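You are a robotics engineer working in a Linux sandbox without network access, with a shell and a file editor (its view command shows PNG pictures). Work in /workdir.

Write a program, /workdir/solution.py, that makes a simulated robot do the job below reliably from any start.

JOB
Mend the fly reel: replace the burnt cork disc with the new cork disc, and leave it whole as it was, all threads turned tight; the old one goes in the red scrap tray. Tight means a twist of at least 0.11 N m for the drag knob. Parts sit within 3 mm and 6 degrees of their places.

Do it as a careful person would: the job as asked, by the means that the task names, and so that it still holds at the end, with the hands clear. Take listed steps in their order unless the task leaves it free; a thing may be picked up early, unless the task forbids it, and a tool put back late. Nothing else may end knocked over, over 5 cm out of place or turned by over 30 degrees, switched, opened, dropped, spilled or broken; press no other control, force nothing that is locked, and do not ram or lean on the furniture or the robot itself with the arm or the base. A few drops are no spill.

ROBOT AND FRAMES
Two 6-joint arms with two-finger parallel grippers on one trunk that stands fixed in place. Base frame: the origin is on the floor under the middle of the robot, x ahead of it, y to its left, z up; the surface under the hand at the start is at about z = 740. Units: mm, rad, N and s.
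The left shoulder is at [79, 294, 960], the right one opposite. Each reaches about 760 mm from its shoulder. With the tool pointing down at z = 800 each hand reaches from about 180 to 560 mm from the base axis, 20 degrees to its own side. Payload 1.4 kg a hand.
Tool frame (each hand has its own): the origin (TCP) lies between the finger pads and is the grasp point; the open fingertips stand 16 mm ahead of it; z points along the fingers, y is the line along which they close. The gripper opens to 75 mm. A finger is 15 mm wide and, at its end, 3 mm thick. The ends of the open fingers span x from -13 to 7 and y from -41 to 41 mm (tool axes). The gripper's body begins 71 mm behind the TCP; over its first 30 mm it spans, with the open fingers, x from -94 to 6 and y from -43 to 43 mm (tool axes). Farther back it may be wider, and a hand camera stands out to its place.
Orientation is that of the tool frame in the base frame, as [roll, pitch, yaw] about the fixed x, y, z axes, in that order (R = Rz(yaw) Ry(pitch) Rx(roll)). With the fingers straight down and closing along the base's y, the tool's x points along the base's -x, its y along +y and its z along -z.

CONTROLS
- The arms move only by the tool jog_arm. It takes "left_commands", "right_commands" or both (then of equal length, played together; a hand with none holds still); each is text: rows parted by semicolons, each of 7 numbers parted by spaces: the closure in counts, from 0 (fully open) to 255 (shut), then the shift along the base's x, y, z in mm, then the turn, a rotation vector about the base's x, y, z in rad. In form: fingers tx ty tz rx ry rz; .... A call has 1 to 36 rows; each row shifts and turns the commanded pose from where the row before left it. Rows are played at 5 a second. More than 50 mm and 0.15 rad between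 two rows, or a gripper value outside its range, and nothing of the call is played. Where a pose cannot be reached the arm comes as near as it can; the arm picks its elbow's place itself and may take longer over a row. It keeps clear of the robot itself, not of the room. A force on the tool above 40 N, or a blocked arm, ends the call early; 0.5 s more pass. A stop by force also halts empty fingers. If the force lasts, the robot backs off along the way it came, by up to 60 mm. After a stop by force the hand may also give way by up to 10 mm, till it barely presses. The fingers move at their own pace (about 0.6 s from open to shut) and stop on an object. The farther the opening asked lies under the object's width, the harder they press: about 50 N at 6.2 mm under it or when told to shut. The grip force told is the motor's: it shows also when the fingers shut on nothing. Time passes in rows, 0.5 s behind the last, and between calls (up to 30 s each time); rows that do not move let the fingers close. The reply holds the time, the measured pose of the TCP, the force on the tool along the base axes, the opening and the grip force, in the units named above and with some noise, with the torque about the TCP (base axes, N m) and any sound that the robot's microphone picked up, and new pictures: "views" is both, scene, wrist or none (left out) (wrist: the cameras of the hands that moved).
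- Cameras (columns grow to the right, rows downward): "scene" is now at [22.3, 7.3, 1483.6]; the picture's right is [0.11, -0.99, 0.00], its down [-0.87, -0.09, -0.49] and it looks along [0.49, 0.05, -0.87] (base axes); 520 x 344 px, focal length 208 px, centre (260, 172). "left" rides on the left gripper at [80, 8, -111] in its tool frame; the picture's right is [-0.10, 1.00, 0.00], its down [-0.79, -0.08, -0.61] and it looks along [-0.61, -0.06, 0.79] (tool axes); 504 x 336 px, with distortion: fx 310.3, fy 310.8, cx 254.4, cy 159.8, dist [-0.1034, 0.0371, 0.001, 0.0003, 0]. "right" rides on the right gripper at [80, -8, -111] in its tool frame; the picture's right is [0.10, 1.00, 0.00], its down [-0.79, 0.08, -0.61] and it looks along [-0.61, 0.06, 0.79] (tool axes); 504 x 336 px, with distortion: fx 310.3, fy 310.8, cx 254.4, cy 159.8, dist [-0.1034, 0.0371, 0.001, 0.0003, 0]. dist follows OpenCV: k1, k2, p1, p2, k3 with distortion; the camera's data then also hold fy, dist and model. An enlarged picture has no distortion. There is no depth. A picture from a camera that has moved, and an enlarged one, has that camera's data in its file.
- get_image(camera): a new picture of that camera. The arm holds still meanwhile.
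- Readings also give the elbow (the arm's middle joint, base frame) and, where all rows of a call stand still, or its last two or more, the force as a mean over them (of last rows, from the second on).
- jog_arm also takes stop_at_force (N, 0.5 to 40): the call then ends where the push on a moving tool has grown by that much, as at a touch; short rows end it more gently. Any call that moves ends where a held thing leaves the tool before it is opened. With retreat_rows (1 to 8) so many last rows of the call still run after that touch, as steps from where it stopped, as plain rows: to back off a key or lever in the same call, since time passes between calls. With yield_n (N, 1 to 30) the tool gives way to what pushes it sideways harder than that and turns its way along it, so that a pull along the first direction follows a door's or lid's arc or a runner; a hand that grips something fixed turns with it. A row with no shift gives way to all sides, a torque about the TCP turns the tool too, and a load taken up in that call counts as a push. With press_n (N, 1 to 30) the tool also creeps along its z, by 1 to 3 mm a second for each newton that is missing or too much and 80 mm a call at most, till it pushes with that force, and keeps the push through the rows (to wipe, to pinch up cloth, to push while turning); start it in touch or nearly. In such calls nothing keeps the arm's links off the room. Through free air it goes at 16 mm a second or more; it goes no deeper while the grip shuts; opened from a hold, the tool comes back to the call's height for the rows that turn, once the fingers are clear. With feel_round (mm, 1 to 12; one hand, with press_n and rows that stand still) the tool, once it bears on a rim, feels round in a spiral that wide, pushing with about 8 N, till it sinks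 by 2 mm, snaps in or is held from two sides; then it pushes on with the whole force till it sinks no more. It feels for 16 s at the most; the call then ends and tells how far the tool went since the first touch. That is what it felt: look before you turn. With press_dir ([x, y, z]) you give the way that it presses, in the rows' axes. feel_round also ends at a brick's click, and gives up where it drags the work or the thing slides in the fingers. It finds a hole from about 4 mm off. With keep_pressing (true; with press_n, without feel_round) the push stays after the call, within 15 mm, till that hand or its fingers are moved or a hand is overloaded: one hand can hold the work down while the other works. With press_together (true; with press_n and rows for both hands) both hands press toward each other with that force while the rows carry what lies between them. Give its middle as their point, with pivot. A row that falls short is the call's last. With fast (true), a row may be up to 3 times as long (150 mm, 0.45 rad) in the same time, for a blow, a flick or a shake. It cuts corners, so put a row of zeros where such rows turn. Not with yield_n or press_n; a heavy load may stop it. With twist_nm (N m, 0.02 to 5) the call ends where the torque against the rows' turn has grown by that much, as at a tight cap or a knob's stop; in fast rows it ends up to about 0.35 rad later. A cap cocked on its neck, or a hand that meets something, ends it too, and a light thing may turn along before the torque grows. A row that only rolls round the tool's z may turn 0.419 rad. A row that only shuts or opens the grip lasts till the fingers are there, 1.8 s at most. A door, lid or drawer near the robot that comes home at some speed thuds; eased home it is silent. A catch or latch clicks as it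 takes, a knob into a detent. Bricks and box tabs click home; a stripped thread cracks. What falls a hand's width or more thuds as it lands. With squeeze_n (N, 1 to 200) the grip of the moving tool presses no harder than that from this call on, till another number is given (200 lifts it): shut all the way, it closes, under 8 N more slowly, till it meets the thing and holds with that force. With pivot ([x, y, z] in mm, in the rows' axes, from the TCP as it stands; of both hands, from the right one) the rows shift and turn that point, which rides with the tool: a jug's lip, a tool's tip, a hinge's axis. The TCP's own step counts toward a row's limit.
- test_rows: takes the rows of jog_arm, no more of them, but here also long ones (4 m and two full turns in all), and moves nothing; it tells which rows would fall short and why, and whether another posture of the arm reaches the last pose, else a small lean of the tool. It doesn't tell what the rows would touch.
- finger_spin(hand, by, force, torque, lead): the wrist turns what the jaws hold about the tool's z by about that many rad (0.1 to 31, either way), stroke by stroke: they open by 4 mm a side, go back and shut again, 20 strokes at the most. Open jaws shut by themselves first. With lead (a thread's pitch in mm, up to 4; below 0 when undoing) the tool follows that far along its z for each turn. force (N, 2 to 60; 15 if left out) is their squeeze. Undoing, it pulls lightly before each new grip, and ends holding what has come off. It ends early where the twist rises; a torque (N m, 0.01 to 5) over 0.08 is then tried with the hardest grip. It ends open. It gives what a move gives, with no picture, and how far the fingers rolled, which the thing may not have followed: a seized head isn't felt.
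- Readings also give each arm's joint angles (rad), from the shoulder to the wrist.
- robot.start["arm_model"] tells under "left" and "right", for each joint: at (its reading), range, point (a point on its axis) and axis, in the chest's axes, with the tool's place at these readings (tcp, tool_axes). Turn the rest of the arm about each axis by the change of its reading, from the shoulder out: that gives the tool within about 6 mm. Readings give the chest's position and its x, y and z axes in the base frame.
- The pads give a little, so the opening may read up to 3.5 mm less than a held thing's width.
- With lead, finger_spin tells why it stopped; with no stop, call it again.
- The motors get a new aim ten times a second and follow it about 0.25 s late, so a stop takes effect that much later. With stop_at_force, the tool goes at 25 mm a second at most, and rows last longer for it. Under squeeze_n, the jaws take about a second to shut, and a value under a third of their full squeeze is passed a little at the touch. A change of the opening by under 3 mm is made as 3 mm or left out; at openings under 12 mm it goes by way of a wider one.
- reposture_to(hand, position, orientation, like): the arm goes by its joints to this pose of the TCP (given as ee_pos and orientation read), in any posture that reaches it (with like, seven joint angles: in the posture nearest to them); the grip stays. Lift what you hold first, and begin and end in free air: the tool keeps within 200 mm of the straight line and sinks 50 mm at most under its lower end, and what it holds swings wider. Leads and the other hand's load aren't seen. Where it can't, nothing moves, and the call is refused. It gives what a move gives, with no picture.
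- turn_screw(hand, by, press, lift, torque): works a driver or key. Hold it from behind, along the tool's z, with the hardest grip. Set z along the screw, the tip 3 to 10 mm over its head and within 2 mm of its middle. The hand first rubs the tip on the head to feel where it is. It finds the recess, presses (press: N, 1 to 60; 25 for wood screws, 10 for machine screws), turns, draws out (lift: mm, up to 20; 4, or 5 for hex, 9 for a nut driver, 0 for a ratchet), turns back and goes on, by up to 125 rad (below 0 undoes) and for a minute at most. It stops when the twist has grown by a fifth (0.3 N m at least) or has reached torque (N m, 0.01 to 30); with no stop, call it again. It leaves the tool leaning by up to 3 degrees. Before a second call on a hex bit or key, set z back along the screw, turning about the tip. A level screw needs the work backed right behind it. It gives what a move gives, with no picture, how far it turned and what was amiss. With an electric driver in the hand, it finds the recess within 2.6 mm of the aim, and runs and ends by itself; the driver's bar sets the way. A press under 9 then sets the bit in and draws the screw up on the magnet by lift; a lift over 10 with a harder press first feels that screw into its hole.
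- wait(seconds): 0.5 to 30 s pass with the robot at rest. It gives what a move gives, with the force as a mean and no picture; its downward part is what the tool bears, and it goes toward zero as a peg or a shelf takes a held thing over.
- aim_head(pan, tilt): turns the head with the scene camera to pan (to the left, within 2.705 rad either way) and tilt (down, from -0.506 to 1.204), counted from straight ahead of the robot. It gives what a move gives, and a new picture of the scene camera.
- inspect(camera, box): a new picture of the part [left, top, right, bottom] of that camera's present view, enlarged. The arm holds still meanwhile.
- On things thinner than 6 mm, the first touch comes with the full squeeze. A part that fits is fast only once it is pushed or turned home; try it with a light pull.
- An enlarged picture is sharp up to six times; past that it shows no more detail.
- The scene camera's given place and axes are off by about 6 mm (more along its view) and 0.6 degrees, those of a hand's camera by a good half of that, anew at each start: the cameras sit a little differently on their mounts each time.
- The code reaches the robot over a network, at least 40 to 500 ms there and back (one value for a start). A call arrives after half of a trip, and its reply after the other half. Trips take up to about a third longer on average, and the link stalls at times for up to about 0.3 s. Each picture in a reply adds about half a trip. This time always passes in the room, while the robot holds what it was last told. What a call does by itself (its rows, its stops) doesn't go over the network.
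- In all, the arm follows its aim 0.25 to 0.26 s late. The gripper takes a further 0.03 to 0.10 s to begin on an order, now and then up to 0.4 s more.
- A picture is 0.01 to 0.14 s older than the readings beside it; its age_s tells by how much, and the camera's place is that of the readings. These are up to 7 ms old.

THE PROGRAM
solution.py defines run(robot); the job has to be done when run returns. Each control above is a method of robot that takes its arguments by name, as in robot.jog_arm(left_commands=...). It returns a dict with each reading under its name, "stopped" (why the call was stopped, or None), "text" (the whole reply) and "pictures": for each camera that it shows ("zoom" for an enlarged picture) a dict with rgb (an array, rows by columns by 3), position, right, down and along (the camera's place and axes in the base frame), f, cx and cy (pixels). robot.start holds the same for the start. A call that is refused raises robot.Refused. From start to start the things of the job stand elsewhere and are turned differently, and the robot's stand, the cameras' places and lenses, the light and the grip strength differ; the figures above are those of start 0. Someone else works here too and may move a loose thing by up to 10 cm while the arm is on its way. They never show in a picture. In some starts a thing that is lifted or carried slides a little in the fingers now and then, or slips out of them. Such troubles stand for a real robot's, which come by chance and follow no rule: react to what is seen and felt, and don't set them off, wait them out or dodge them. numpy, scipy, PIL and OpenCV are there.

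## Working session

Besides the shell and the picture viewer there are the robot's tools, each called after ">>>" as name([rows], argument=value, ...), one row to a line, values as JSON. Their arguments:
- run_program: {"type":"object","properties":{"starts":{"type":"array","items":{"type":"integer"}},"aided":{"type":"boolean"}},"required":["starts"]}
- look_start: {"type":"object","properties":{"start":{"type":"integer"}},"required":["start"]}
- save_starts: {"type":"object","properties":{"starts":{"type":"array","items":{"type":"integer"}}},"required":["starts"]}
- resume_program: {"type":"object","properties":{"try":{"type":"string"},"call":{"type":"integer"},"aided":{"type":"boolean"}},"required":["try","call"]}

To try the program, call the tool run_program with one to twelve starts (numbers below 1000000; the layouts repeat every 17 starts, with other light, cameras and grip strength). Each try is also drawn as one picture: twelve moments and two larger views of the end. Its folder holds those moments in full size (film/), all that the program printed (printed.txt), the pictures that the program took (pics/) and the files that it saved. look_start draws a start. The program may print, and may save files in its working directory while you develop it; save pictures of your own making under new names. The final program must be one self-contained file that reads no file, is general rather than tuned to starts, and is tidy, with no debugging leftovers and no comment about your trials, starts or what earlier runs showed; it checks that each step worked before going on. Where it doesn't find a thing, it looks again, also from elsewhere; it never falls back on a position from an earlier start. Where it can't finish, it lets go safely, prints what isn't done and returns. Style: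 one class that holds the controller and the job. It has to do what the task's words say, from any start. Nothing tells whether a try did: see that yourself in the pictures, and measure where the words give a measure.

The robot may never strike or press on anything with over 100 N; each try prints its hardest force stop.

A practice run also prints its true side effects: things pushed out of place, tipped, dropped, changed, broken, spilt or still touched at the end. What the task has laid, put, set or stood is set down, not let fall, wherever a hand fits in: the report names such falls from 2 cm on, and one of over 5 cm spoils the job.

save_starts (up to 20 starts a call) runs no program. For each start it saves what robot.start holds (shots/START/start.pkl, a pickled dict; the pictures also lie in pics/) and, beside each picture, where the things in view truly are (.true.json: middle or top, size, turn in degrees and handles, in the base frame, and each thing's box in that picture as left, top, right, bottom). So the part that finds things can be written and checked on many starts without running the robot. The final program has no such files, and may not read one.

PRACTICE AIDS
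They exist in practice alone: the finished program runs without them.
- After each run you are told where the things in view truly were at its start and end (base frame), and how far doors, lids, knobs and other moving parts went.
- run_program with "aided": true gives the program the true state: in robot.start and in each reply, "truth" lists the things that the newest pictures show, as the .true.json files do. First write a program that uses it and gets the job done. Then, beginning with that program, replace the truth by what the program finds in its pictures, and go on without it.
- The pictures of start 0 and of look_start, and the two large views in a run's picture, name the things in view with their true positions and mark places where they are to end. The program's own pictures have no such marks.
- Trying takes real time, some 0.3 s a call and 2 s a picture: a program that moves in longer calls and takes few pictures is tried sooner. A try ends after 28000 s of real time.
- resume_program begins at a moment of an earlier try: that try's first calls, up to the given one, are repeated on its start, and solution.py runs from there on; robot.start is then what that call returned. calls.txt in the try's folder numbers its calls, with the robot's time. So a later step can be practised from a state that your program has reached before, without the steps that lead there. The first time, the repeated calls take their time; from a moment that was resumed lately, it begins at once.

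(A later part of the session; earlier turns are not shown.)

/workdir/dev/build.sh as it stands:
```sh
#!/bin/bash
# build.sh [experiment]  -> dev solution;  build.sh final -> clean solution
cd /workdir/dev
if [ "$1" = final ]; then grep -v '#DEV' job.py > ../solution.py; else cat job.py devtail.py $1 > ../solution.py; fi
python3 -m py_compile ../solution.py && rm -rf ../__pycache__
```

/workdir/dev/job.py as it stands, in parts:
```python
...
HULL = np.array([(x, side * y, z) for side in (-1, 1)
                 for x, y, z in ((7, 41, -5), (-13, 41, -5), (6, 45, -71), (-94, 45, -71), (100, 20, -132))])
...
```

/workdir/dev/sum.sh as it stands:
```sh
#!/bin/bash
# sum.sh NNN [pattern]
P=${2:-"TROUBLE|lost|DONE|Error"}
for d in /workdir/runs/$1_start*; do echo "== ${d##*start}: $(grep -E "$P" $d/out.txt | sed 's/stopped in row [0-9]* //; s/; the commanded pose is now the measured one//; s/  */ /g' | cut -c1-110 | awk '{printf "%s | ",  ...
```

>>> run_program(starts=[84,83,70,85,86,88,89,92], aided=true)

```text
start 84: the program ran to its end; ended at 1433 s after 715 calls; force stops 0; side effects: none; picture: runs/025_start84/film.png
truly, at the start (base frame, mm): reel frame middle [480.0, 82.0, 769.0], turned -85.0 degrees; new cork disc middle [387.0, 427.0, 760.0], turned -106.0 degrees; reel spool middle [474.0, 82.0, 771.0], turned -85.0 degrees; drag knob middle [474.0, 82.0, 797.0], turned -85.0 degrees; red scrap tray top [509.0, -133.0, 744.0], turned 91.0 degrees; scrap tray middle [509.0, -133.0, 751.0], turned -89.0 degrees; reel service board middle [435.0, 369.0, 750.0], turned -106.0 degrees
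truly, at the end (base frame, mm): reel frame middle [472.0, 88.0, 769.0], turned -100.0 degrees; new cork disc middle [466.0, 89.0, 756.0], turned -177.0 degrees; reel spool middle [466.0, 89.0, 771.0], turned -100.0 degrees; drag knob middle [466.0, 89.0, 797.0], turned -141.0 degrees; burnt cork disc middle [506.0, -135.0, 748.0], turned -67.0 degrees; red scrap tray top [509.0, -133.0, 744.0], turned 91.0 degrees; reel service board middle [435.0, 369.0, 750.0], turned -106.0 degrees

start 83: the program ran to its end; ended at 1517 s after 700 calls; force stops 0; side effects: none; picture: runs/025_start83/film.png
truly, at the start (base frame, mm): reel frame middle [347.0, -108.0, 769.0], turned -97.0 degrees; new cork disc middle [399.0, 263.0, 760.0], turned -90.0 degrees; reel spool middle [341.0, -108.0, 771.0], turned -97.0 degrees; drag knob middle [341.0, -108.0, 797.0], turned -97.0 degrees; red scrap tray top [495.0, -320.0, 744.0], turned 54.0 degrees; scrap tray middle [495.0, -320.0, 751.0], turned -126.0 degrees; reel service board middle [461.0, 221.0, 750.0], turned -90.0 degrees
truly, at the end (base frame, mm): reel frame middle [339.0, -107.0, 769.0], turned -114.0 degrees; new cork disc middle [333.0, -104.0, 756.0], turned -157.0 degrees; reel spool middle [333.0, -104.0, 771.0], turned -114.0 degrees; drag knob middle [333.0, -104.0, 797.0], turned -139.0 degrees; burnt cork disc middle [496.0, -323.0, 748.0], turned -130.0 degrees; red scrap tray top [495.0, -321.0, 744.0], turned 54.0 degrees; scrap tray middle [495.0, -321.0, 751.0], turned -126.0 degrees; reel service board middle [461.0, 222.0, 750.0], turned -90.0 degrees

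start 70: the program ran to its end; ended at 1322 s after 674 calls; force stops 0; side effects: none; picture: runs/025_start70/film.png
truly, at the start (base frame, mm): reel frame middle [319.0, 22.0, 769.0], turned -101.0 degrees; new cork disc middle [274.0, 244.0, 760.0], turned -59.0 degrees; reel spool middle [314.0, 23.0, 771.0], turned -101.0 degrees; drag knob middle [314.0, 23.0, 797.0], turned -101.0 degrees; red scrap tray top [405.0, -223.0, 744.0], turned 77.0 degrees; scrap tray middle [405.0, -223.0, 751.0], turned -103.0 degrees; reel service board middle [349.0, 240.0, 750.0], turned -59.0 degrees; leaflet middle [593.0, 2.0, 873.0], turned -89.0 degrees
truly, at the end (base frame, mm): reel frame middle [320.0, 25.0, 769.0], turned -114.0 degrees; new cork disc middle [315.0, 28.0, 756.0], turned -107.0 degrees; reel spool middle [315.0, 28.0, 771.0], turned -114.0 degrees; drag knob middle [314.0, 28.0, 797.0], turned -167.0 degrees; burnt cork disc middle [407.0, -224.0, 748.0], turned -140.0 degrees; red scrap tray top [405.0, -225.0, 744.0], turned 77.0 degrees; reel service board middle [349.0, 240.0, 750.0], turned -59.0 degrees; scrap tray middle [405.0, -225.0, 751.0], turned -103.0 degrees

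start 85: the program ran to its end; ended at 1001 s after 576 calls; force stops 0; side effects: none; picture: runs/025_start85/film.png
truly, at the start (base frame, mm): reel frame middle [383.0, 2.0, 769.0], turned -111.0 degrees; new cork disc middle [434.0, 373.0, 760.0], turned -114.0 degrees; reel spool middle [378.0, 4.0, 771.0], turned -111.0 degrees; drag knob middle [378.0, 4.0, 797.0], turned -111.0 degrees; red scrap tray top [498.0, -157.0, 744.0], turned 96.0 degrees; reel service board middle [474.0, 309.0, 750.0], turned -114.0 degrees; scrap tray middle [498.0, -157.0, 751.0], turned -84.0 degrees; leaflet middle [713.0, 116.0, 873.0], turned -90.0 degrees
truly, at the end (base frame, mm): reel frame middle [382.0, -1.0, 769.0], turned -109.0 degrees; new cork disc middle [434.0, 373.0, 760.0], turned -114.0 degrees; reel spool middle [377.0, 1.0, 771.0], turned -109.0 degrees; drag knob middle [201.0, -112.0, 55.0], turned -98.0 degrees; red scrap tray top [498.0, -157.0, 744.0], turned 96.0 degrees; reel service board middle [474.0, 309.0, 750.0], turned -114.0 degrees
Stopped because the knob is not to be seen. Not done: take off the knob; take off the spool; take off the plate; lay the burnt cork in the tray; put on the new cork; put on the plate; put on the spool; put on the knob; tighten the knob.

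start 86: the program ran to its end; ended at 1026 s after 553 calls; force stops 0; side effects: reel knob on the floor; picture: runs/025_start86/film.png
truly, at the start (base frame, mm): reel frame middle [327.0, 176.0, 769.0], turned -128.0 degrees; new cork disc middle [363.0, 416.0, 760.0], turned -84.0 degrees; reel spool middle [323.0, 180.0, 771.0], turned -128.0 degrees; drag knob middle [323.0, 180.0, 797.0], turned -128.0 degrees; red scrap tray top [418.0, -146.0, 744.0], turned 107.0 degrees; reel service board middle [429.0, 381.0, 750.0], turned -84.0 degrees; scrap tray middle [418.0, -146.0, 751.0], turned -73.0 degrees; leaflet middle [667.0, 137.0, 873.0], turned -88.0 degrees
truly, at the end (base frame, mm): reel frame middle [324.0, 179.0, 769.0], turned -127.0 degrees; new cork disc middle [320.0, 182.0, 756.0], turned -130.0 degrees; reel spool middle [320.0, 183.0, 771.0], turned -127.0 degrees; burnt cork disc middle [414.0, -149.0, 748.0], turned -150.0 degrees; red scrap tray top [418.0, -146.0, 744.0], turned 107.0 degrees; reel service board middle [429.0, 382.0, 750.0], turned -84.0 degrees
Stopped because the knob is no longer where it was. Not done: put on the knob; tighten the knob.

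start 88: the program ran to its end; ended at 1118 s after 558 calls; force stops 0; side effects: none; picture: runs/025_start88/film.png
truly, at the start (base frame, mm): reel frame middle [331.0, -1.0, 769.0], turned -62.0 degrees; new cork disc middle [348.0, 362.0, 760.0], turned -104.0 degrees; reel spool middle [325.0, -4.0, 771.0], turned -62.0 degrees; drag knob middle [325.0, -4.0, 797.0], turned -62.0 degrees; red scrap tray top [464.0, -193.0, 744.0], turned 116.0 degrees; reel service board middle [398.0, 306.0, 750.0], turned -104.0 degrees; scrap tray middle [464.0, -193.0, 751.0], turned -64.0 degrees; leaflet middle [670.0, 26.0, 873.0], turned -95.0 degrees
truly, at the end (base frame, mm): reel frame middle [331.0, -3.0, 769.0], turned -60.0 degrees; new cork disc middle [326.0, -6.0, 756.0], turned -165.0 degrees; reel spool middle [326.0, -6.0, 771.0], turned -60.0 degrees; drag knob middle [192.0, -53.0, 749.0], turned -58.0 degrees; burnt cork disc middle [465.0, -195.0, 748.0], turned -94.0 degrees; red scrap tray top [464.0, -194.0, 744.0], turned 116.0 degrees; reel service board middle [398.0, 307.0, 750.0], turned -104.0 degrees; scrap tray middle [464.0, -194.0, 751.0], turned -64.0 degrees
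Stopped because the knob is no longer where it was. Not done: put on the knob; tighten the knob.

start 89: the program ran to its end; ended at 1283 s after 618 calls; force stops 0; side effects: none; picture: runs/025_start89/film.png
truly, at the start (base frame, mm): reel frame middle [349.0, 56.0, 769.0], turned -122.0 degrees; new cork disc middle [354.0, 342.0, 760.0], turned -102.0 degrees; reel spool middle [344.0, 60.0, 771.0], turned -122.0 degrees; drag knob middle [344.0, 60.0, 797.0], turned -122.0 degrees; red scrap tray top [416.0, -191.0, 744.0], turned 117.0 degrees; reel service board middle [406.0, 288.0, 750.0], turned -102.0 degrees; scrap tray middle [416.0, -191.0, 751.0], turned -63.0 degrees; leaflet middle [662.0, 95.0, 873.0], turned -96.0 degrees
truly, at the end (base frame, mm): reel frame middle [345.0, 64.0, 769.0], turned -127.0 degrees; new cork disc middle [340.0, 68.0, 756.0], turned -159.0 degrees; reel spool middle [340.0, 68.0, 771.0], turned -128.0 degrees; drag knob middle [340.0, 68.0, 797.0], turned -167.0 degrees; burnt cork disc middle [415.0, -191.0, 748.0], turned -153.0 degrees; red scrap tray top [415.0, -189.0, 744.0], turned 117.0 degrees; reel service board middle [405.0, 288.0, 750.0], turned -102.0 degrees; scrap tray middle [415.0, -189.0, 751.0], turned -63.0 degrees

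start 92: the program ran to its end; ended at 1436 s after 797 calls; force stops 0; side effects: none; picture: runs/025_start92/film.png
truly, at the start (base frame, mm): reel frame middle [438.0, -51.0, 769.0], turned -82.0 degrees; new cork disc middle [406.0, 234.0, 760.0], turned -70.0 degrees; reel spool middle [432.0, -52.0, 771.0], turned -82.0 degrees; drag knob middle [432.0, -52.0, 797.0], turned -82.0 degrees; red scrap tray top [458.0, -217.0, 744.0], turned 98.0 degrees; scrap tray middle [458.0, -217.0, 751.0], turned -82.0 degrees; reel service board middle [479.0, 216.0, 750.0], turned -70.0 degrees
truly, at the end (base frame, mm): reel frame middle [440.0, -53.0, 769.0], turned -79.0 degrees; new cork disc middle [406.0, 234.0, 760.0], turned -70.0 degrees; ratchet plate middle [434.0, -54.0, 766.0], turned -79.0 degrees; reel spool middle [348.0, -48.0, 781.0], turned -63.0 degrees; burnt cork disc middle [434.0, -54.0, 756.0], turned -79.0 degrees; red scrap tray top [458.0, -217.0, 744.0], turned 98.0 degrees; scrap tray middle [458.0, -217.0, 751.0], turned -82.0 degrees; reel service board middle [479.0, 216.0, 750.0], turned -70.0 degrees
Stopped because the spool is not to be seen. Not done: take off the spool; take off the plate; lay the burnt cork in the tray; put on the new cork; put on the plate; put on the spool; put on the knob; tighten the knob.
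```

```bash
cd /workdir && dev/sum.sh 025 "TROUBLE|lost|DONE|Error|FAKE deck|BLOCK" | cut -c1-700; for s in 88; do awk '/PICK knob/{c++} c==2' runs/025_start$s/out.txt | cut -c1-180 | head -12; done;  awk '/PICK spool/{c++} c==1' runs/025_start92/out.txt | cut -c1-200 | head -24
```

```text
== 70: 671 DONE | 
== 83: 217 FAKE deck place knob [195. -10. 740.] | 237 TROUBLE the right hand does not reach [195. -10. 740.] | 248 FAKE deck place spool [ 207.5 -197.5 740. ] | 261 TROUBLE the right hand does not reach [ 208. -198. 740.] | 697 DONE | 
== 84: 712 DONE | 
== 85: 194 FAKE deck place knob [ 197.5 -117.5 740. ] | 227 TROUBLE the knob does not lie where it was set down | 229 lost knob [ 197.09 -118.4 737.09] [371.95 -1.66 740.53] | 278 TROUBLE the knob is not to be seen | 279 lost knob [ 200. -187.44 737.09] [371.95 -1.66 740.53] | 326 TROUBLE the knob is not to be seen | 327 lost knob [ 200. -187.44 737.09] [371.95 -1.66 740.53] | 374 TROUBLE the knob is not to be seen | 375 lost knob [200. -89.51 737.09] [371.95 -1.66 740.53] | 424 TROUBLE the knob is not to be seen | 425 lost knob [200. -89.51 737.09] [371.95 -1.66 740.53] | 474 TROUBLE the knob is not to be seen | 475 lost knob [200. -89.51 737.09] [371.95 -1.66 740.53] | 522 TROUBLE the knob
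== 86: 193 FAKE deck place knob [192.5 172.5 740. ] | 222 TROUBLE the knob does not lie where it was set down | 224 lost knob [192.96 172.43 742.23] [332.68 168.18 740.64] | 235 FAKE deck place spool [210. 337.5 740. ] | 257 TROUBLE something is in the way of the spool | 477 TROUBLE the knob is no longer where it was | 491 TROUBLE the knob is no longer where it was | 499 TROUBLE the knob is no longer where it was | 507 TROUBLE the knob is no longer where it was | 517 TROUBLE the knob is no longer where it was | 525 TROUBLE the knob is no longer where it was | 536 TROUBLE the knob is no longer where it was | 550 TROUBLE the knob is no longer where it was | 
== 88: 201 FAKE deck place knob [190. -60. 740.] | 241 TROUBLE the knob does not lie where it was set down | 243 lost knob [190.06 -59.31 740.1 ] [327.96 -9.77 740.56] | 246 FAKE deck place spool [215. 147.5 740. ] | 288 FAKE deck place plate [197.5 55. 740. ] | 319 TROUBLE the plate does not lie where it was set down | 321 lost plate [198.34 56.2 742.26] [326.06 -10.19 740.89] | 488 TROUBLE the knob is no longer where it was | 496 TROUBLE the knob is no longer where it was | 509 TROUBLE the knob is no longer where it was | 518 TROUBLE the knob is no longer where it was | 526 TROUBLE the knob is no longer where it was | 535 TROUBLE the knob is no longer where it was | 546 TROUBLE the knob is
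== 89: 198 FAKE deck place knob [192.5 -52.5 740. ] | 214 TROUBLE the left hand does not reach [192. -52. 740.] | 256 FAKE deck place plate [197.5 105. 740. ] | 270 TROUBLE the left hand does not reach [198. 105. 740.] | 615 DONE | 
== 92: 247 FAKE deck place knob [187.5 47.5 740. ] | 275 TROUBLE the knob does not lie where it was set down | 277 lost knob [187.77 45.63 735.98] [435.26 -61.18 740.52] | 331 TROUBLE the knob is not to be seen | 332 lost knob [200. -14.8 735.98] [435.26 -61.18 740.52] | 375 FAKE deck place spool [217.5 -37.5 740. ] | 396 TROUBLE the spool has slipped out of the fingers | 397 lost spool [318.85 -48.78 740. ] [435.67 -61.5 741.04] | 453 TROUBLE the spool is not to be seen | 454 lost spool [318.85 -48.78 740. ] [435.67 -61.5 741.04] | 510 TROUBLE the spool is not to be seen | 511 lost spool [318.85 -48.78 740. ] [435.67 -61.5 741.04] | 567 TROUBLE the spool is not to be seen | 568 lost spool [
482 PICK knob right
485   see knob 0.77 [191.06 -59.68 739.09] [0. 0.] -67.7 in tool [ -2.52   0.39 155.71]
488   see knob 0.02 [200.28 -56.07 737.69] [ 0. -0.] -67.7 in tool [-8.2  -3.27 41.92]
488 TROUBLE the knob is no longer where it was
375 PICK spool right
378   see reel 0.91 [435.98 -61.75 739.94] [0.03 0.03] -78.9 in tool [-0.06 -0.96 95.28]
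381   see reel 0.86 [434.5  -60.08 740.48] [0.15 0.08] -78.8 in tool [-1.42  2.2  70.85]
383   see reel 0.87 [434.81 -59.79 740.8 ] [0.12 0.07] -78.9 in tool [ 0.66 -0.28 72.62]
387   see reel 0.85 [435.44 -60.93 740.79] [ 0.14 -0.01] -79.0 in tool [ 1.34 -0.41 52.14]
390   see reel 0.86 [435.67 -61.5  741.04] [ 0.19 -0.06] -79.1 in tool [ 1.08 -0.26 52.1 ]
391 gripped t 757.4 [435.62 -61.6  793.23] [ 0.2  -0.26 66.9 ] F [1.2, 1.0, -0.4] T [0.01, 0.0, 0.0] gap 33.0 35.9
394    truth [('reel frame', [440.0, -53.0, 769.0], -79.0, 0), ('reel spool', [434.0, -54.0, 829.0], -80.0, 0)]
395   see held spool 0.9 [434.79 -61.9  807.87] [0.34 0.13] -79.2 in tool [ 0.22 -0.09 44.04]
395 LAY spool [217.5 -37.5 740. ]
396   STOP jog_arm stopped in row 12 (right hand): the held thing left the tool; the commanded pose is now the measured one
396 TROUBLE the spool has slipped out of the fingers
397   lost spool [318.85 -48.78 740.  ] [435.67 -61.5  741.04]
398    truth [('reel spool', [348.0, -48.0, 781.0], -63.0, 28)]
400   see spool 0.31 [352.96 -55.45 735.95] [-0.03  0.  ] -70.3 in tool [-18.21 -29.26 100.41]
402   see spool 0.38 [339.05 -54.72 760.87] [-0.    0.01] -55.3 in tool [ -49.45 -100.53  126.02]
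404   see spool 0.38 [347.97 -48.92 735.72] [-0.01  0.01] -50.0 in tool [-68.8   66.41 155.56]
406   see spool 0.41 [342.6  -53.81 747.39] [-0.01 -0.  ] -87.2 in tool [-154.23  -17.63  139.3 ]
408   see spool 0.38 [351.39 -55.74 754.73] [-0.    0.01] -91.2 in tool [  3.93 -28.46 136.85]
412   see scene spool 0.42 [350.34 -53.55 743.84] [-0.02 -0.01] -61.2
413   see scene spool 0.32 [ 680.23 -198.08  739.42] [-0.    0.01] -96.5
414   see scene spool 0.25 [426.55 -64.46 741.04] [0.01 0.01] 28.0
415   see scene spool 0.2 [456.12 -68.34 736.99] [ 0.02 -0.01] -18.8
418   see scene spool 0.41 [348.42 -56.22 741.26] [-0.01 -0.  ] -61.3
```

View /workdir/runs/025_start88/film.png

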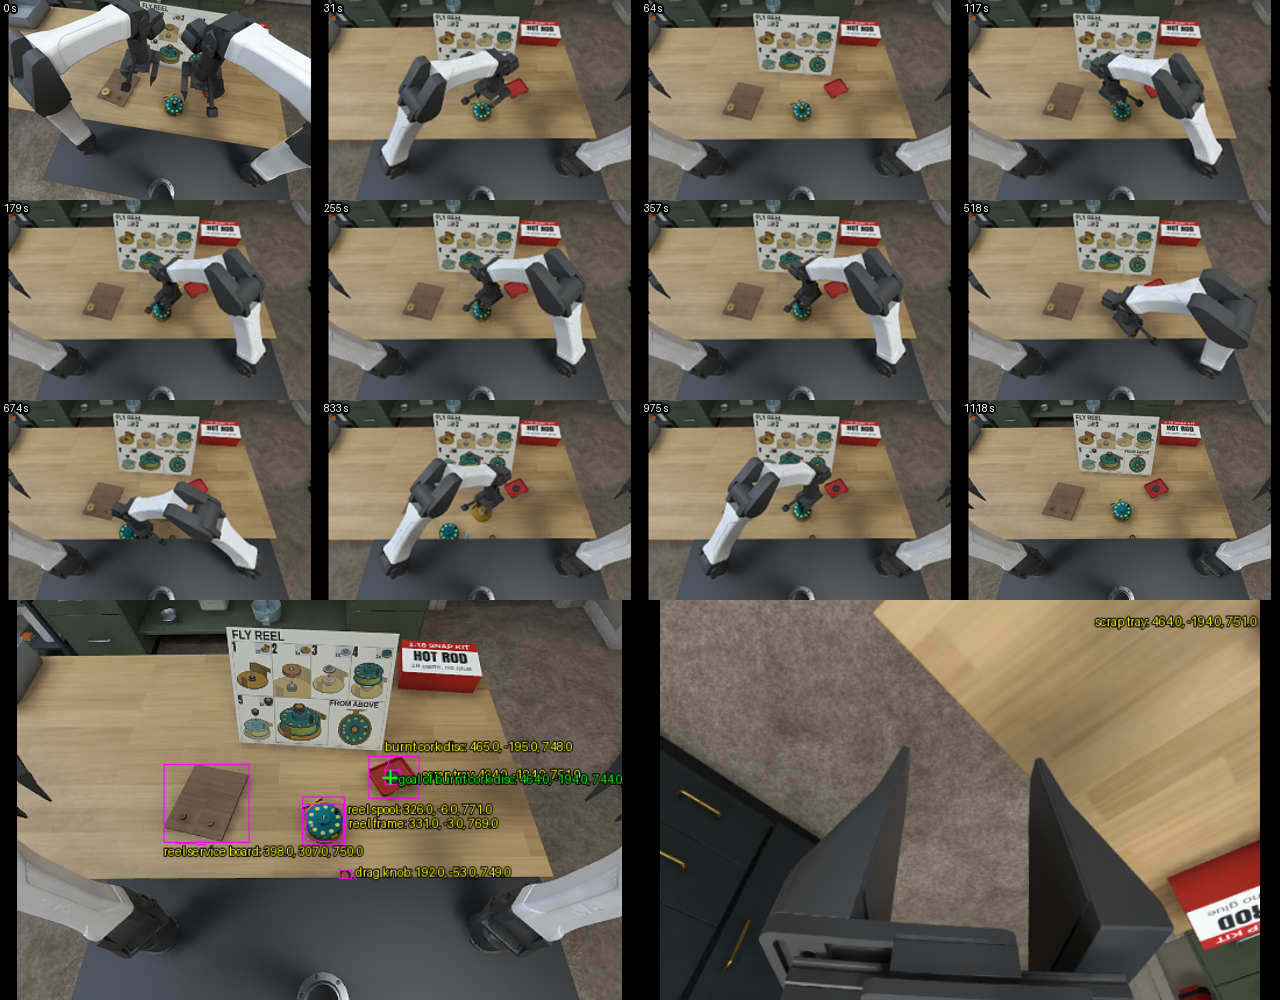

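```bash
cd /workdir
for d in runs/024_* runs/025_*; do echo -n "${d##*start}: "; grep "free place" $d/out.txt | head -3 | awk '{gsub(/[][]/," "); printf "%s(%d,%d r%d) ", $4,$5,$6,$8}'; echo; done; for d in runs/01[5-9]_* runs/02[245]_*; do grep -H -B4 "has slipped" $d/out.txt | grep -v "^--" | awk -v d=${d##*/} '/LAY|PUT/{ph="carry"} /slipped/{printf "%s %s %s; ", d, $4, (ph?ph:"lift"); ph=""}'; done
```

```text
70: knob(387,110 r45) spool(310,-95 r57) plate(437,70 r45) 
71: knob(310,-135 r64) spool(430,-70 r58) plate(310,-217 r64) 
79: knob(310,-135 r65) spool(407,-140 r78) plate(310,-217 r64) 
80: knob(310,-177 r63) spool(402,-197 r75) plate(300,15 r45) 
81: knob(315,-147 r65) spool(387,-185 r62) plate(307,-82 r45) 
82: knob(312,-210 r65) spool(310,42 r76) plate(377,-195 r48) 
83: knob(320,-242 r65) spool(400,-232 r62) plate(312,-7 r57) 
84: knob(340,140 r65) spool(320,47 r76) plate(402,195 r64) 
70: knob(387,110 r45) spool(310,-97 r58) plate(445,70 r51) 
83: knob(320,-242 r64) knob(320,-242 r64) spool(405,-235 r66) 
84: knob(342,152 r65) spool(315,62 r76) plate(410,202 r64) 
85: knob(310,-117 r64) 
86: knob(300,270 r45) spool(310,32 r77) spool(310,32 r78) 
88: knob(310,-132 r63) spool(310,-147 r78) plate(310,-132 r64) 
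89: knob(310,172 r48) knob(310,172 r48) spool(310,-65 r77) 
92: knob(330,-130 r64) spool(322,-140 r77) 
016_start4 or lift; 016_start6 or lift; 018_start13 knob lift; 019_start52 spool lift; 019_start52 new lift; 019_start60 plate carry; 022_start71 spool lift; 024_start71 spool lift; 024_start71 spool lift; 024_start71 spool lift; 025_start92 spool carry; 
```

```bash
cd /workdir && cp dev/job.py dev/job_v4.py && dev/build.sh
```

```text
(no output)
```

>>> run_program(starts=[93,94,95,96,97,98,99,100,101,102,103,104], aided=true)

```text
start 93: the program ran to its end; ended at 1301 s after 707 calls; force stops 0; side effects: none; picture: runs/026_start93/film.png
truly, at the start (base frame, mm): reel frame middle [443.0, 84.0, 769.0], turned -125.0 degrees; new cork disc middle [421.0, 332.0, 760.0], turned -84.0 degrees; reel spool middle [438.0, 87.0, 771.0], turned -125.0 degrees; drag knob middle [438.0, 87.0, 797.0], turned -125.0 degrees; red scrap tray top [514.0, -221.0, 744.0], turned 94.0 degrees; reel service board middle [487.0, 297.0, 750.0], turned -84.0 degrees; scrap tray middle [514.0, -221.0, 751.0], turned -86.0 degrees; leaflet middle [765.0, 132.0, 873.0], turned -84.0 degrees
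truly, at the end (base frame, mm): reel frame middle [439.0, 91.0, 769.0], turned -141.0 degrees; new cork disc middle [435.0, 96.0, 756.0], turned -135.0 degrees; reel spool middle [435.0, 96.0, 771.0], turned -142.0 degrees; drag knob middle [435.0, 96.0, 797.0], turned -172.0 degrees; burnt cork disc middle [514.0, -220.0, 748.0], turned -150.0 degrees; red scrap tray top [513.0, -216.0, 744.0], turned 94.0 degrees; reel service board middle [487.0, 296.0, 750.0], turned -84.0 degrees

start 94: the program ran to its end; ended at 1292 s after 605 calls; force stops 0; side effects: none; picture: runs/026_start94/film.png
truly, at the start (base frame, mm): reel frame middle [321.0, 7.0, 769.0], turned -74.0 degrees; new cork disc middle [358.0, 289.0, 760.0], turned -79.0 degrees; reel spool middle [315.0, 6.0, 771.0], turned -74.0 degrees; drag knob middle [315.0, 6.0, 797.0], turned -74.0 degrees; red scrap tray top [413.0, -186.0, 744.0], turned 115.0 degrees; reel service board middle [427.0, 260.0, 750.0], turned -79.0 degrees; scrap tray middle [413.0, -186.0, 751.0], turned -65.0 degrees; leaflet middle [666.0, 14.0, 873.0], turned -88.0 degrees
truly, at the end (base frame, mm): reel frame middle [319.0, 13.0, 769.0], turned -86.0 degrees; new cork disc middle [313.0, 12.0, 756.0], turned -141.0 degrees; reel spool middle [313.0, 12.0, 771.0], turned -88.0 degrees; drag knob middle [313.0, 12.0, 797.0], turned -131.0 degrees; burnt cork disc middle [411.0, -189.0, 748.0], turned -104.0 degrees; red scrap tray top [413.0, -186.0, 744.0], turned 115.0 degrees; reel service board middle [427.0, 260.0, 750.0], turned -79.0 degrees; scrap tray middle [413.0, -186.0, 751.0], turned -65.0 degrees

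start 95: the program ran to its end; ended at 1520 s after 798 calls; force stops 0; side effects: none; picture: runs/026_start95/film.png
truly, at the start (base frame, mm): reel frame middle [459.0, -54.0, 769.0], turned -109.0 degrees; new cork disc middle [361.0, 289.0, 760.0], turned -99.0 degrees; reel spool middle [453.0, -52.0, 771.0], turned -109.0 degrees; drag knob middle [453.0, -52.0, 797.0], turned -109.0 degrees; red scrap tray top [474.0, -254.0, 744.0], turned 117.0 degrees; scrap tray middle [474.0, -254.0, 751.0], turned -63.0 degrees; leaflet middle [661.0, -51.0, 873.0], turned -90.0 degrees; reel service board middle [416.0, 238.0, 750.0], turned -99.0 degrees
truly, at the end (base frame, mm): reel frame middle [455.0, -58.0, 769.0], turned -122.0 degrees; new cork disc middle [450.0, -55.0, 756.0], turned -129.0 degrees; reel spool middle [450.0, -55.0, 771.0], turned -123.0 degrees; drag knob middle [450.0, -55.0, 797.0], turned -158.0 degrees; burnt cork disc middle [474.0, -259.0, 748.0], turned -134.0 degrees; red scrap tray top [474.0, -254.0, 744.0], turned 117.0 degrees; reel service board middle [416.0, 239.0, 750.0], turned -99.0 degrees; scrap tray middle [474.0, -254.0, 751.0], turned -63.0 degrees

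start 96: the program ran to its end; ended at 1172 s after 617 calls; force stops 0; side effects: none; picture: runs/026_start96/film.png
truly, at the start (base frame, mm): reel frame middle [343.0, -14.0, 769.0], turned -116.0 degrees; new cork disc middle [355.0, 231.0, 760.0], turned -92.0 degrees; reel spool middle [338.0, -12.0, 771.0], turned -116.0 degrees; drag knob middle [338.0, -12.0, 797.0], turned -116.0 degrees; red scrap tray top [453.0, -364.0, 744.0], turned 59.0 degrees; reel service board middle [415.0, 187.0, 750.0], turned -92.0 degrees; scrap tray middle [453.0, -364.0, 751.0], turned -121.0 degrees; leaflet middle [671.0, -43.0, 873.0], turned -83.0 degrees
truly, at the end (base frame, mm): reel frame middle [337.0, -15.0, 769.0], turned -125.0 degrees; new cork disc middle [332.0, -12.0, 756.0], turned -139.0 degrees; reel spool middle [332.0, -12.0, 771.0], turned -126.0 degrees; drag knob middle [332.0, -12.0, 797.0], turned -144.0 degrees; burnt cork disc middle [453.0, -368.0, 748.0], turned -169.0 degrees; red scrap tray top [452.0, -368.0, 744.0], turned 59.0 degrees; scrap tray middle [452.0, -368.0, 751.0], turned -121.0 degrees; reel service board middle [415.0, 187.0, 750.0], turned -92.0 degrees

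start 97: the program ran to its end; ended at 1168 s after 624 calls; force stops 0; side effects: none; picture: runs/026_start97/film.png
truly, at the start (base frame, mm): reel frame middle [383.0, -69.0, 769.0], turned -96.0 degrees; new cork disc middle [370.0, 172.0, 760.0], turned -101.0 degrees; reel spool middle [377.0, -69.0, 771.0], turned -96.0 degrees; drag knob middle [377.0, -69.0, 797.0], turned -96.0 degrees; red scrap tray top [482.0, -337.0, 744.0], turned 99.0 degrees; scrap tray middle [482.0, -337.0, 751.0], turned -81.0 degrees; reel service board middle [423.0, 119.0, 750.0], turned -101.0 degrees; leaflet middle [718.0, -108.0, 873.0], turned -92.0 degrees
truly, at the end (base frame, mm): reel frame middle [376.0, -69.0, 769.0], turned -115.0 degrees; new cork disc middle [371.0, -66.0, 756.0], turned -149.0 degrees; reel spool middle [371.0, -66.0, 771.0], turned -115.0 degrees; drag knob middle [371.0, -66.0, 797.0], turned -130.0 degrees; burnt cork disc middle [483.0, -339.0, 748.0], turned -138.0 degrees; red scrap tray top [482.0, -337.0, 744.0], turned 99.0 degrees; scrap tray middle [482.0, -337.0, 751.0], turned -81.0 degrees

start 98: the program ran to its end; ended at 1212 s after 638 calls; force stops 0; side effects: none; picture: runs/026_start98/film.png
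truly, at the start (base frame, mm): reel frame middle [417.0, -59.0, 769.0], turned -101.0 degrees; new cork disc middle [408.0, 263.0, 760.0], turned -90.0 degrees; reel spool middle [412.0, -58.0, 771.0], turned -101.0 degrees; drag knob middle [412.0, -58.0, 797.0], turned -101.0 degrees; red scrap tray top [506.0, -217.0, 744.0], turned 110.0 degrees; reel service board middle [469.0, 221.0, 750.0], turned -90.0 degrees; scrap tray middle [506.0, -217.0, 751.0], turned -70.0 degrees; leaflet middle [707.0, -62.0, 873.0], turned -88.0 degrees
truly, at the end (base frame, mm): reel frame middle [414.0, -64.0, 769.0], turned -106.0 degrees; new cork disc middle [409.0, -62.0, 756.0], turned -140.0 degrees; reel spool middle [409.0, -63.0, 771.0], turned -106.0 degrees; drag knob middle [409.0, -63.0, 797.0], turned -141.0 degrees; burnt cork disc middle [507.0, -221.0, 748.0], turned -124.0 degrees; red scrap tray top [506.0, -218.0, 744.0], turned 110.0 degrees; reel service board middle [469.0, 221.0, 750.0], turned -90.0 degrees

start 99: the program ran to its end; ended at 1179 s after 617 calls; force stops 0; side effects: none; picture: runs/026_start99/film.png
truly, at the start (base frame, mm): reel frame middle [353.0, -81.0, 769.0], turned -43.0 degrees; new cork disc middle [347.0, 258.0, 760.0], turned -76.0 degrees; reel spool middle [349.0, -86.0, 771.0], turned -43.0 degrees; drag knob middle [349.0, -86.0, 797.0], turned -43.0 degrees; red scrap tray top [465.0, -281.0, 744.0], turned 88.0 degrees; scrap tray middle [465.0, -281.0, 751.0], turned -92.0 degrees; reel service board middle [418.0, 232.0, 750.0], turned -76.0 degrees; leaflet middle [666.0, -29.0, 873.0], turned -96.0 degrees
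truly, at the end (base frame, mm): reel frame middle [348.0, -84.0, 769.0], turned -57.0 degrees; new cork disc middle [342.0, -87.0, 756.0], turned -137.0 degrees; reel spool middle [343.0, -87.0, 771.0], turned -58.0 degrees; drag knob middle [343.0, -87.0, 797.0], turned -77.0 degrees; burnt cork disc middle [462.0, -286.0, 748.0], turned -74.0 degrees; red scrap tray top [464.0, -286.0, 744.0], turned 88.0 degrees; scrap tray middle [464.0, -286.0, 751.0], turned -92.0 degrees; reel service board middle [418.0, 233.0, 750.0], turned -76.0 degrees

start 100: the program ran to its end; ended at 1477 s after 631 calls; force stops 0; side effects: none; picture: runs/026_start100/film.png
truly, at the start (base frame, mm): reel frame middle [347.0, -108.0, 769.0], turned -97.0 degrees; new cork disc middle [399.0, 263.0, 760.0], turned -90.0 degrees; reel spool middle [341.0, -108.0, 771.0], turned -97.0 degrees; drag knob middle [341.0, -108.0, 797.0], turned -97.0 degrees; red scrap tray top [495.0, -320.0, 744.0], turned 54.0 degrees; scrap tray middle [495.0, -320.0, 751.0], turned -126.0 degrees; reel service board middle [461.0, 221.0, 750.0], turned -90.0 degrees
truly, at the end (base frame, mm): reel frame middle [345.0, -109.0, 769.0], turned -108.0 degrees; new cork disc middle [339.0, -108.0, 756.0], turned -154.0 degrees; reel spool middle [339.0, -107.0, 771.0], turned -107.0 degrees; drag knob middle [339.0, -108.0, 797.0], turned -127.0 degrees; burnt cork disc middle [495.0, -324.0, 748.0], turned -129.0 degrees; red scrap tray top [495.0, -324.0, 744.0], turned 54.0 degrees; scrap tray middle [495.0, -324.0, 751.0], turned -126.0 degrees; reel service board middle [461.0, 221.0, 750.0], turned -90.0 degrees

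start 101: the program ran to its end; ended at 1414 s after 716 calls; force stops 0; side effects: none; picture: runs/026_start101/film.png
truly, at the start (base frame, mm): reel frame middle [480.0, 82.0, 769.0], turned -85.0 degrees; new cork disc middle [387.0, 427.0, 760.0], turned -106.0 degrees; reel spool middle [474.0, 82.0, 771.0], turned -85.0 degrees; drag knob middle [474.0, 82.0, 797.0], turned -85.0 degrees; red scrap tray top [509.0, -133.0, 744.0], turned 91.0 degrees; reel service board middle [435.0, 369.0, 750.0], turned -106.0 degrees; scrap tray middle [509.0, -133.0, 751.0], turned -89.0 degrees
truly, at the end (base frame, mm): reel frame middle [480.0, 86.0, 769.0], turned -98.0 degrees; new cork disc middle [474.0, 87.0, 756.0], turned -175.0 degrees; reel spool middle [474.0, 86.0, 771.0], turned -99.0 degrees; drag knob middle [474.0, 87.0, 797.0], turned -131.0 degrees; burnt cork disc middle [503.0, -133.0, 748.0], turned -63.0 degrees; red scrap tray top [505.0, -132.0, 744.0], turned 91.0 degrees; reel service board middle [435.0, 370.0, 750.0], turned -106.0 degrees

start 102: the program ran to its end; ended at 1316 s after 668 calls; force stops 0; side effects: none; picture: runs/026_start102/film.png
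truly, at the start (base frame, mm): reel frame middle [383.0, 2.0, 769.0], turned -111.0 degrees; new cork disc middle [434.0, 373.0, 760.0], turned -114.0 degrees; reel spool middle [378.0, 4.0, 771.0], turned -111.0 degrees; drag knob middle [378.0, 4.0, 797.0], turned -111.0 degrees; red scrap tray top [499.0, -157.0, 744.0], turned 96.0 degrees; reel service board middle [474.0, 309.0, 750.0], turned -114.0 degrees; scrap tray middle [499.0, -157.0, 751.0], turned -84.0 degrees; leaflet middle [713.0, 116.0, 873.0], turned -90.0 degrees
truly, at the end (base frame, mm): reel frame middle [380.0, -1.0, 769.0], turned -123.0 degrees; new cork disc middle [374.0, 2.0, 756.0], turned 178.0 degrees; reel spool middle [374.0, 2.0, 771.0], turned -122.0 degrees; drag knob middle [374.0, 2.0, 797.0], turned -153.0 degrees; burnt cork disc middle [499.0, -157.0, 748.0], turned -140.0 degrees; red scrap tray top [498.0, -155.0, 744.0], turned 95.0 degrees; reel service board middle [473.0, 309.0, 750.0], turned -114.0 degrees

start 103: the program ran to its end; ended at 1270 s after 635 calls; force stops 0; side effects: none; picture: runs/026_start103/film.png
truly, at the start (base frame, mm): reel frame middle [327.0, 176.0, 769.0], turned -128.0 degrees; new cork disc middle [363.0, 416.0, 760.0], turned -84.0 degrees; reel spool middle [323.0, 180.0, 771.0], turned -128.0 degrees; drag knob middle [323.0, 180.0, 797.0], turned -128.0 degrees; red scrap tray top [418.0, -146.0, 744.0], turned 107.0 degrees; scrap tray middle [418.0, -146.0, 751.0], turned -73.0 degrees; reel service board middle [429.0, 381.0, 750.0], turned -84.0 degrees; leaflet middle [667.0, 137.0, 873.0], turned -88.0 degrees
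truly, at the end (base frame, mm): reel frame middle [330.0, 182.0, 769.0], turned -139.0 degrees; new cork disc middle [326.0, 187.0, 756.0], turned -143.0 degrees; reel spool middle [326.0, 187.0, 771.0], turned -140.0 degrees; drag knob middle [326.0, 187.0, 797.0], turned 164.0 degrees; burnt cork disc middle [416.0, -149.0, 748.0], turned -145.0 degrees; red scrap tray top [418.0, -146.0, 744.0], turned 107.0 degrees; reel service board middle [429.0, 381.0, 750.0], turned -84.0 degrees

start 104: the program ran to its end; ended at 1380 s after 635 calls; force stops 0; side effects: none; picture: runs/026_start104/film.png
truly, at the start (base frame, mm): reel frame middle [319.0, 22.0, 769.0], turned -101.0 degrees; new cork disc middle [274.0, 244.0, 760.0], turned -59.0 degrees; reel spool middle [314.0, 23.0, 771.0], turned -101.0 degrees; drag knob middle [314.0, 23.0, 797.0], turned -101.0 degrees; red scrap tray top [405.0, -223.0, 744.0], turned 77.0 degrees; scrap tray middle [405.0, -223.0, 751.0], turned -103.0 degrees; reel service board middle [349.0, 240.0, 750.0], turned -59.0 degrees; leaflet middle [593.0, 2.0, 873.0], turned -89.0 degrees
truly, at the end (base frame, mm): reel frame middle [316.0, 24.0, 769.0], turned -111.0 degrees; new cork disc middle [311.0, 26.0, 756.0], turned -105.0 degrees; reel spool middle [311.0, 26.0, 771.0], turned -111.0 degrees; drag knob middle [311.0, 26.0, 797.0], turned -164.0 degrees; burnt cork disc middle [405.0, -224.0, 748.0], turned -142.0 degrees; red scrap tray top [405.0, -223.0, 744.0], turned 77.0 degrees; reel service board middle [349.0, 240.0, 750.0], turned -59.0 degrees; scrap tray middle [405.0, -223.0, 751.0], turned -103.0 degrees
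```

```bash
cd /workdir && dev/sum.sh 026 "TROUBLE|lost|DONE|Error|BLOCK" | cut -c1-900; for d in runs/026_*; do echo -n "${d##*start}: "; grep TIGHT $d/out.txt | awk '{printf "%s/%s ", $3,$4}'; echo; done
```

```text
== 100: 628 DONE | 
== 101: 713 DONE | 
== 102: 665 DONE | 
== 103: 632 DONE | 
== 104: 632 DONE | 
== 93: 704 DONE | 
== 94: 602 DONE | 
== 95: 520 BLOCKED | 527 BLOCKED | 534 BLOCKED | 544 BLOCKED | 551 BLOCKED | 553 TROUBLE the knob does not slide down the spindle | 794 DONE | 
== 96: 614 DONE | 
== 97: 620 DONE | 
== 98: 635 DONE | 
== 99: 423 BLOCKED | 431 BLOCKED | 614 DONE | 
100: 0.3/0.06 0.2/0.07 0.7/0.17 2.1/0.25 9.6/0.31 
101: 0.4/0.06 0.5/0.06 1.2/0.13 0.8/0.22 1.0/0.19 10.6/0.29 
102: 0.8/0.05 0.5/0.1 1.4/0.17 1.3/0.18 8.4/0.29 
103: 0.2/0.06 0.9/0.07 0.9/0.14 2.1/0.2 7.8/0.21 
104: 0.4/0.08 0.6/0.11 0.9/0.11 2.3/0.24 3.2/0.3 3.3/0.28 
93: 0.4/0.05 0.8/0.09 1.2/0.16 2.6/0.26 10.1/0.3 
94: 0.4/0.01 0.8/0.12 0.9/0.14 2.0/0.27 8.8/0.28 
95: 0.4/0.08 0.4/0.11 0.9/0.11 1.6/0.25 1.4/0.2 11.0/0.3 
96: 0.3/0.07 1.0/0.09 1.1/0.16 1.7/0.2 6.8/0.26 
97: 0.5/0.07 0.5/0.07 1.4/0.14 1.4/0.17 1.3/0.16 14.9/0.31 
98: 0.5/0.06 0.3/0.1 1.3/0.17 3.1/0.3 1.5/0.26 
99: 0.3/0.06 0.8/0.12 1.0/0.16 3.2/0.3 9.1/0.31 
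```

```bash
cd /workdir && awk '$1>=508 && $1<=600' runs/026_start95/out.txt | cut -c1-200 | head -64; echo; awk '$1>=412 && $1<=440' runs/026_start99/out.txt | cut -c1-150 | head -24
```

```text
508    truth [('reel frame', [457.0, -56.0, 769.0], -105.0, 0), ('drag knob', [348.0, -114.0, 821.0], -101.0, 0)]
509   see held knob 0.83 [ 350.27 -116.42  811.85] [-0.17 -0.12] -107.4 in tool [ 0.49  0.06 20.35]
509 PUT ON knob
511   see reel 0.77 [456.84 -57.9  739.54] [-0.07  0.02] -106.1 in tool [ 2.99 -1.78 95.06]
513   see reel 0.78 [456.79 -58.2  739.9 ] [-0.02  0.06] -106.2 in tool [ 4.32 -0.17 89.7 ]
514   see held knob 0.94 [458.31 -57.01 808.85] [0.1  0.26] -108.1 in tool [ 0.19 -0.01 20.85]
515    down 66 [-1.33 -1.17 62.04] [2.4, 1.8, 1.1]
516    down 62 [ 0.05 -1.36 61.87] [0.5, 0.2, -1.8]
517    down 57 [ 1.69  0.33 59.22] [1.1, 0.4, -1.0]
518    down 54 [ 1.01  0.76 58.17] [2.2, 1.7, 1.2]
519    down 54 [ 0.91  0.64 57.94] [0.4, 0.7, 2.1]
520    BLOCKED
522   see held knob 0.96 [456.35 -58.51 801.68] [-0.02 -0.23] -108.4 in tool [-0.03  0.03 21.1 ]
523    down 57 [ 1.37  0.03 60.07] [0.1, 0.1, -0.3]
524    down 57 [ 0.84  0.01 57.78] [1.7, 0.9, 1.1]
525    down 54 [ 0.74  0.01 57.58] [2.5, 0.9, 1.7]
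526    down 54 [ 0.78  0.13 57.39] [1.9, 1.3, 3.3]
527    BLOCKED
529   see held knob 0.91 [454.51 -57.6  801.49] [-0.    0.08] -108.2 in tool [-0.05  0.03 21.1 ]
530    down 57 [-0.42  2.41 62.65] [-2.7, -1.3, -0.8]
531    down 57 [ 1.05  0.67 57.44] [-1.1, 0.2, 0.6]
532    down 54 [ 0.93  0.87 57.37] [1.8, 1.2, 1.7]
533    down 54 [ 0.99  0.61 57.2 ] [3.4, 2.5, 3.4]
534    BLOCKED
537   see held knob 0.89 [460.56 -58.46 808.05] [-0.34 -0.24] -108.3 in tool [ 0.11  0.06 20.88]
538    down 66 [-0.88 -1.03 66.15] [-1.8, 0.4, 0.0]
539    down 62 [ 1.47  0.46 65.98] [-0.6, 0.0, 0.4]
540    down 62 [-0.36 -0.73 61.38] [-2.0, -1.0, 0.0]
541    down 57 [ 0.63 -0.13 57.85] [-2.2, -2.1, 0.1]
542    down 54 [ 0.71 -0.19 57.68] [2.6, 0.9, 2.3]
543    down 54 [ 0.41  0.31 57.48] [0.5, 0.7, 3.0]
544    BLOCKED
546   see held knob 0.9 [457.59 -58.74 802.17] [-0.18 -0.13] -108.2 in tool [-0.13  0.07 21.2 ]
547    down 62 [-0.19 -0.56 63.15] [-1.2, -1.2, -0.3]
548    down 57 [ 0.31  0.54 58.57] [-2.3, -2.0, -1.2]
549    down 54 [ 1.29  0.58 57.55] [-0.3, -0.7, 2.0]
550    down 54 [ 1.05  0.54 57.28] [2.4, 1.3, 3.2]
551    BLOCKED
553   see held knob 0.9 [457.89 -56.27 803.69] [-0.09 -0.04] -108.4 in tool [-0.05  0.04 21.08]
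553 TROUBLE the knob does not slide down the spindle
554    free place knob [ 352.5 -127.5  740. ] 65.2139572543185
554 LAY knob [ 352.5 -127.5  740. ]
556   see held knob 0.88 [ 352.73 -127.25  812.82] [-0.16 -0.02] -108.0 in tool [-0.03  0.06 20.92]
557    down 45 [ 0.83  0.96 47.74] [1.9, 2.0, -0.2]
558    down 25 [ 1.67  0.97 26.32] [-1.4, 0.5, 0.3]
559    down 10 [-0.85 -0.59  9.69] [0.0, 0.7, 0.3]
561 pressed t 1061.2 [ 351.9  -127.19  760.5 ] [ 0.15 -1.57 31.22] F [-1.2, -0.7, 2.9] T [0.03, -0.05, 0.05] gap 26.3 27.7
565   see knob 0.95 [ 352.07 -127.58  741.1 ] [-0.   -0.01] -108.4 in tool [-3.3  -0.04 37.92]
565    truth [('drag knob', [352.0, -124.0, 749.0], -102.0, 0)]
565 PICK knob right
568   see knob 0.91 [ 352.41 -127.95  741.96] [0. 0.] -108.4 in tool [ 0.35 -0.25 92.36]
571   see knob 0.92 [ 352.45 -127.62  741.31] [-0.  0.] -108.4 in tool [ 1.26  0.21 42.09]
573   see knob 0.88 [ 353.01 -128.04  740.18] [-0.01  0.  ] -108.4 in tool [ 0.32  0.36 22.82]
576   see knob 0.88 [ 352.95 -127.71  740.28] [-0.  0.] -108.4 in tool [-0.64  0.9  19.36]
577 gripped t 1079.7 [ 352.27 -128.61  759.87] [-0.02 -2.09 30.88] F [-0.6, 0.0, -0.1] T [0.01, 0.01, -0.02] gap 26.6 25.7
580    truth [('reel frame', [457.0, -56.0, 769.0], -105.0, 0), ('drag knob', [351.0, -125.0, 820.0], -103.0, 0)]
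581   see held knob 0.9 [ 353.62 -128.4   810.72] [-0.14 -0.16] -108.4 in tool [-0.55  0.1  19.39]
581 PUT ON knob
583   see reel 0.73 [455.51 -56.02 739.59] [-0.    0.07] -105.7 in tool [ 4.99  3.77 93.64]
585   see reel 0.78 [455.69 -56.2  739.87] [-0.05  0.05] -105.9 in tool [ 2.51 -0.17 89.86]
586   see held knob 0.91 [456.27 -55.63 810.07] [ 0.04 -0.05] -107.7 in tool [-0.76  0.05 19.74]
587    down 66 [-0.19  0.62 66.15] [-0.4, 0.1, 0.2]
588    down 62 [-1.01 -0.42 60.66] [-0.7, 0.3, 1.3]
589    down 57 [ 0.7   0.31 58.79] [-1.6, -2.1, -0.2]

412   see held knob 0.93 [ 312.11 -211.54  809.37] [-0.36 -0.23] -41.9 in tool [-0.63  0.14 20.49]
412 PUT ON knob
414   see reel 0.9 [345.44 -92.63 740.17] [0.05 0.14] -42.2 in tool [ 2.4   2.92 93.24]
416   see reel 0.87 [345.38 -92.74 739.83] [0.14 0.24] -42.1 in tool [ 0.19 -0.47 91.02]
417   see held knob 0.94 [345.86 -91.71 810.2 ] [0.04 0.17] -24.4 in tool [-0.72  0.11 20.66]
418    down 66 [ 0.59  1.2  67.28] [0.9, 0.6, 0.6]
419    down 62 [ 0.15  0.02 61.62] [-0.8, -0.3, -0.5]
420    down 57 [-1.17 -1.08 56.84] [-0.2, -0.8, 0.2]
421    down 54 [-0.94 -1.03 56.54] [-1.7, -1.9, 1.8]
422    down 54 [-1.03 -0.71 56.45] [-2.4, -0.6, 2.5]
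423    BLOCKED
426   see held knob 0.95 [346.29 -91.77 803.62] [0.22 0.01] -24.6 in tool [-0.62  0.11 20.51]
427    down 62 [ 0.33  0.56 62.39] [0.9, 1.2, -0.6]
428    down 57 [-0.29  0.12 57.94] [0.1, 0.3, -0.2]
429    down 54 [ 0.43  0.24 56.84] [-0.1, -0.1, 1.4]
430    down 54 [ 0.19  0.66 56.62] [-0.1, -0.3, 2.7]
431    BLOCKED
433   see held knob 0.88 [344.11 -94.05 799.84] [ 0.2  -0.03] -24.4 in tool [-0.59  0.07 20.44]
434    down 57 [ 1.99  1.72 61.65] [-1.0, -0.6, -0.2]
435    down 57 [ 0.33  0.6  57.36] [0.2, -0.1, 0.1]
436    down 54 [-0.39 -0.79 55.6 ] [0.1, 0.4, 0.6]
437 pressed t 819.2 [345.52 -92.94 813.04] [-0.1   0.23 35.88] F [1.7, 0.5, 2.8] T [0.04, 0.15, -0.01] gap 27.0 26.4
```

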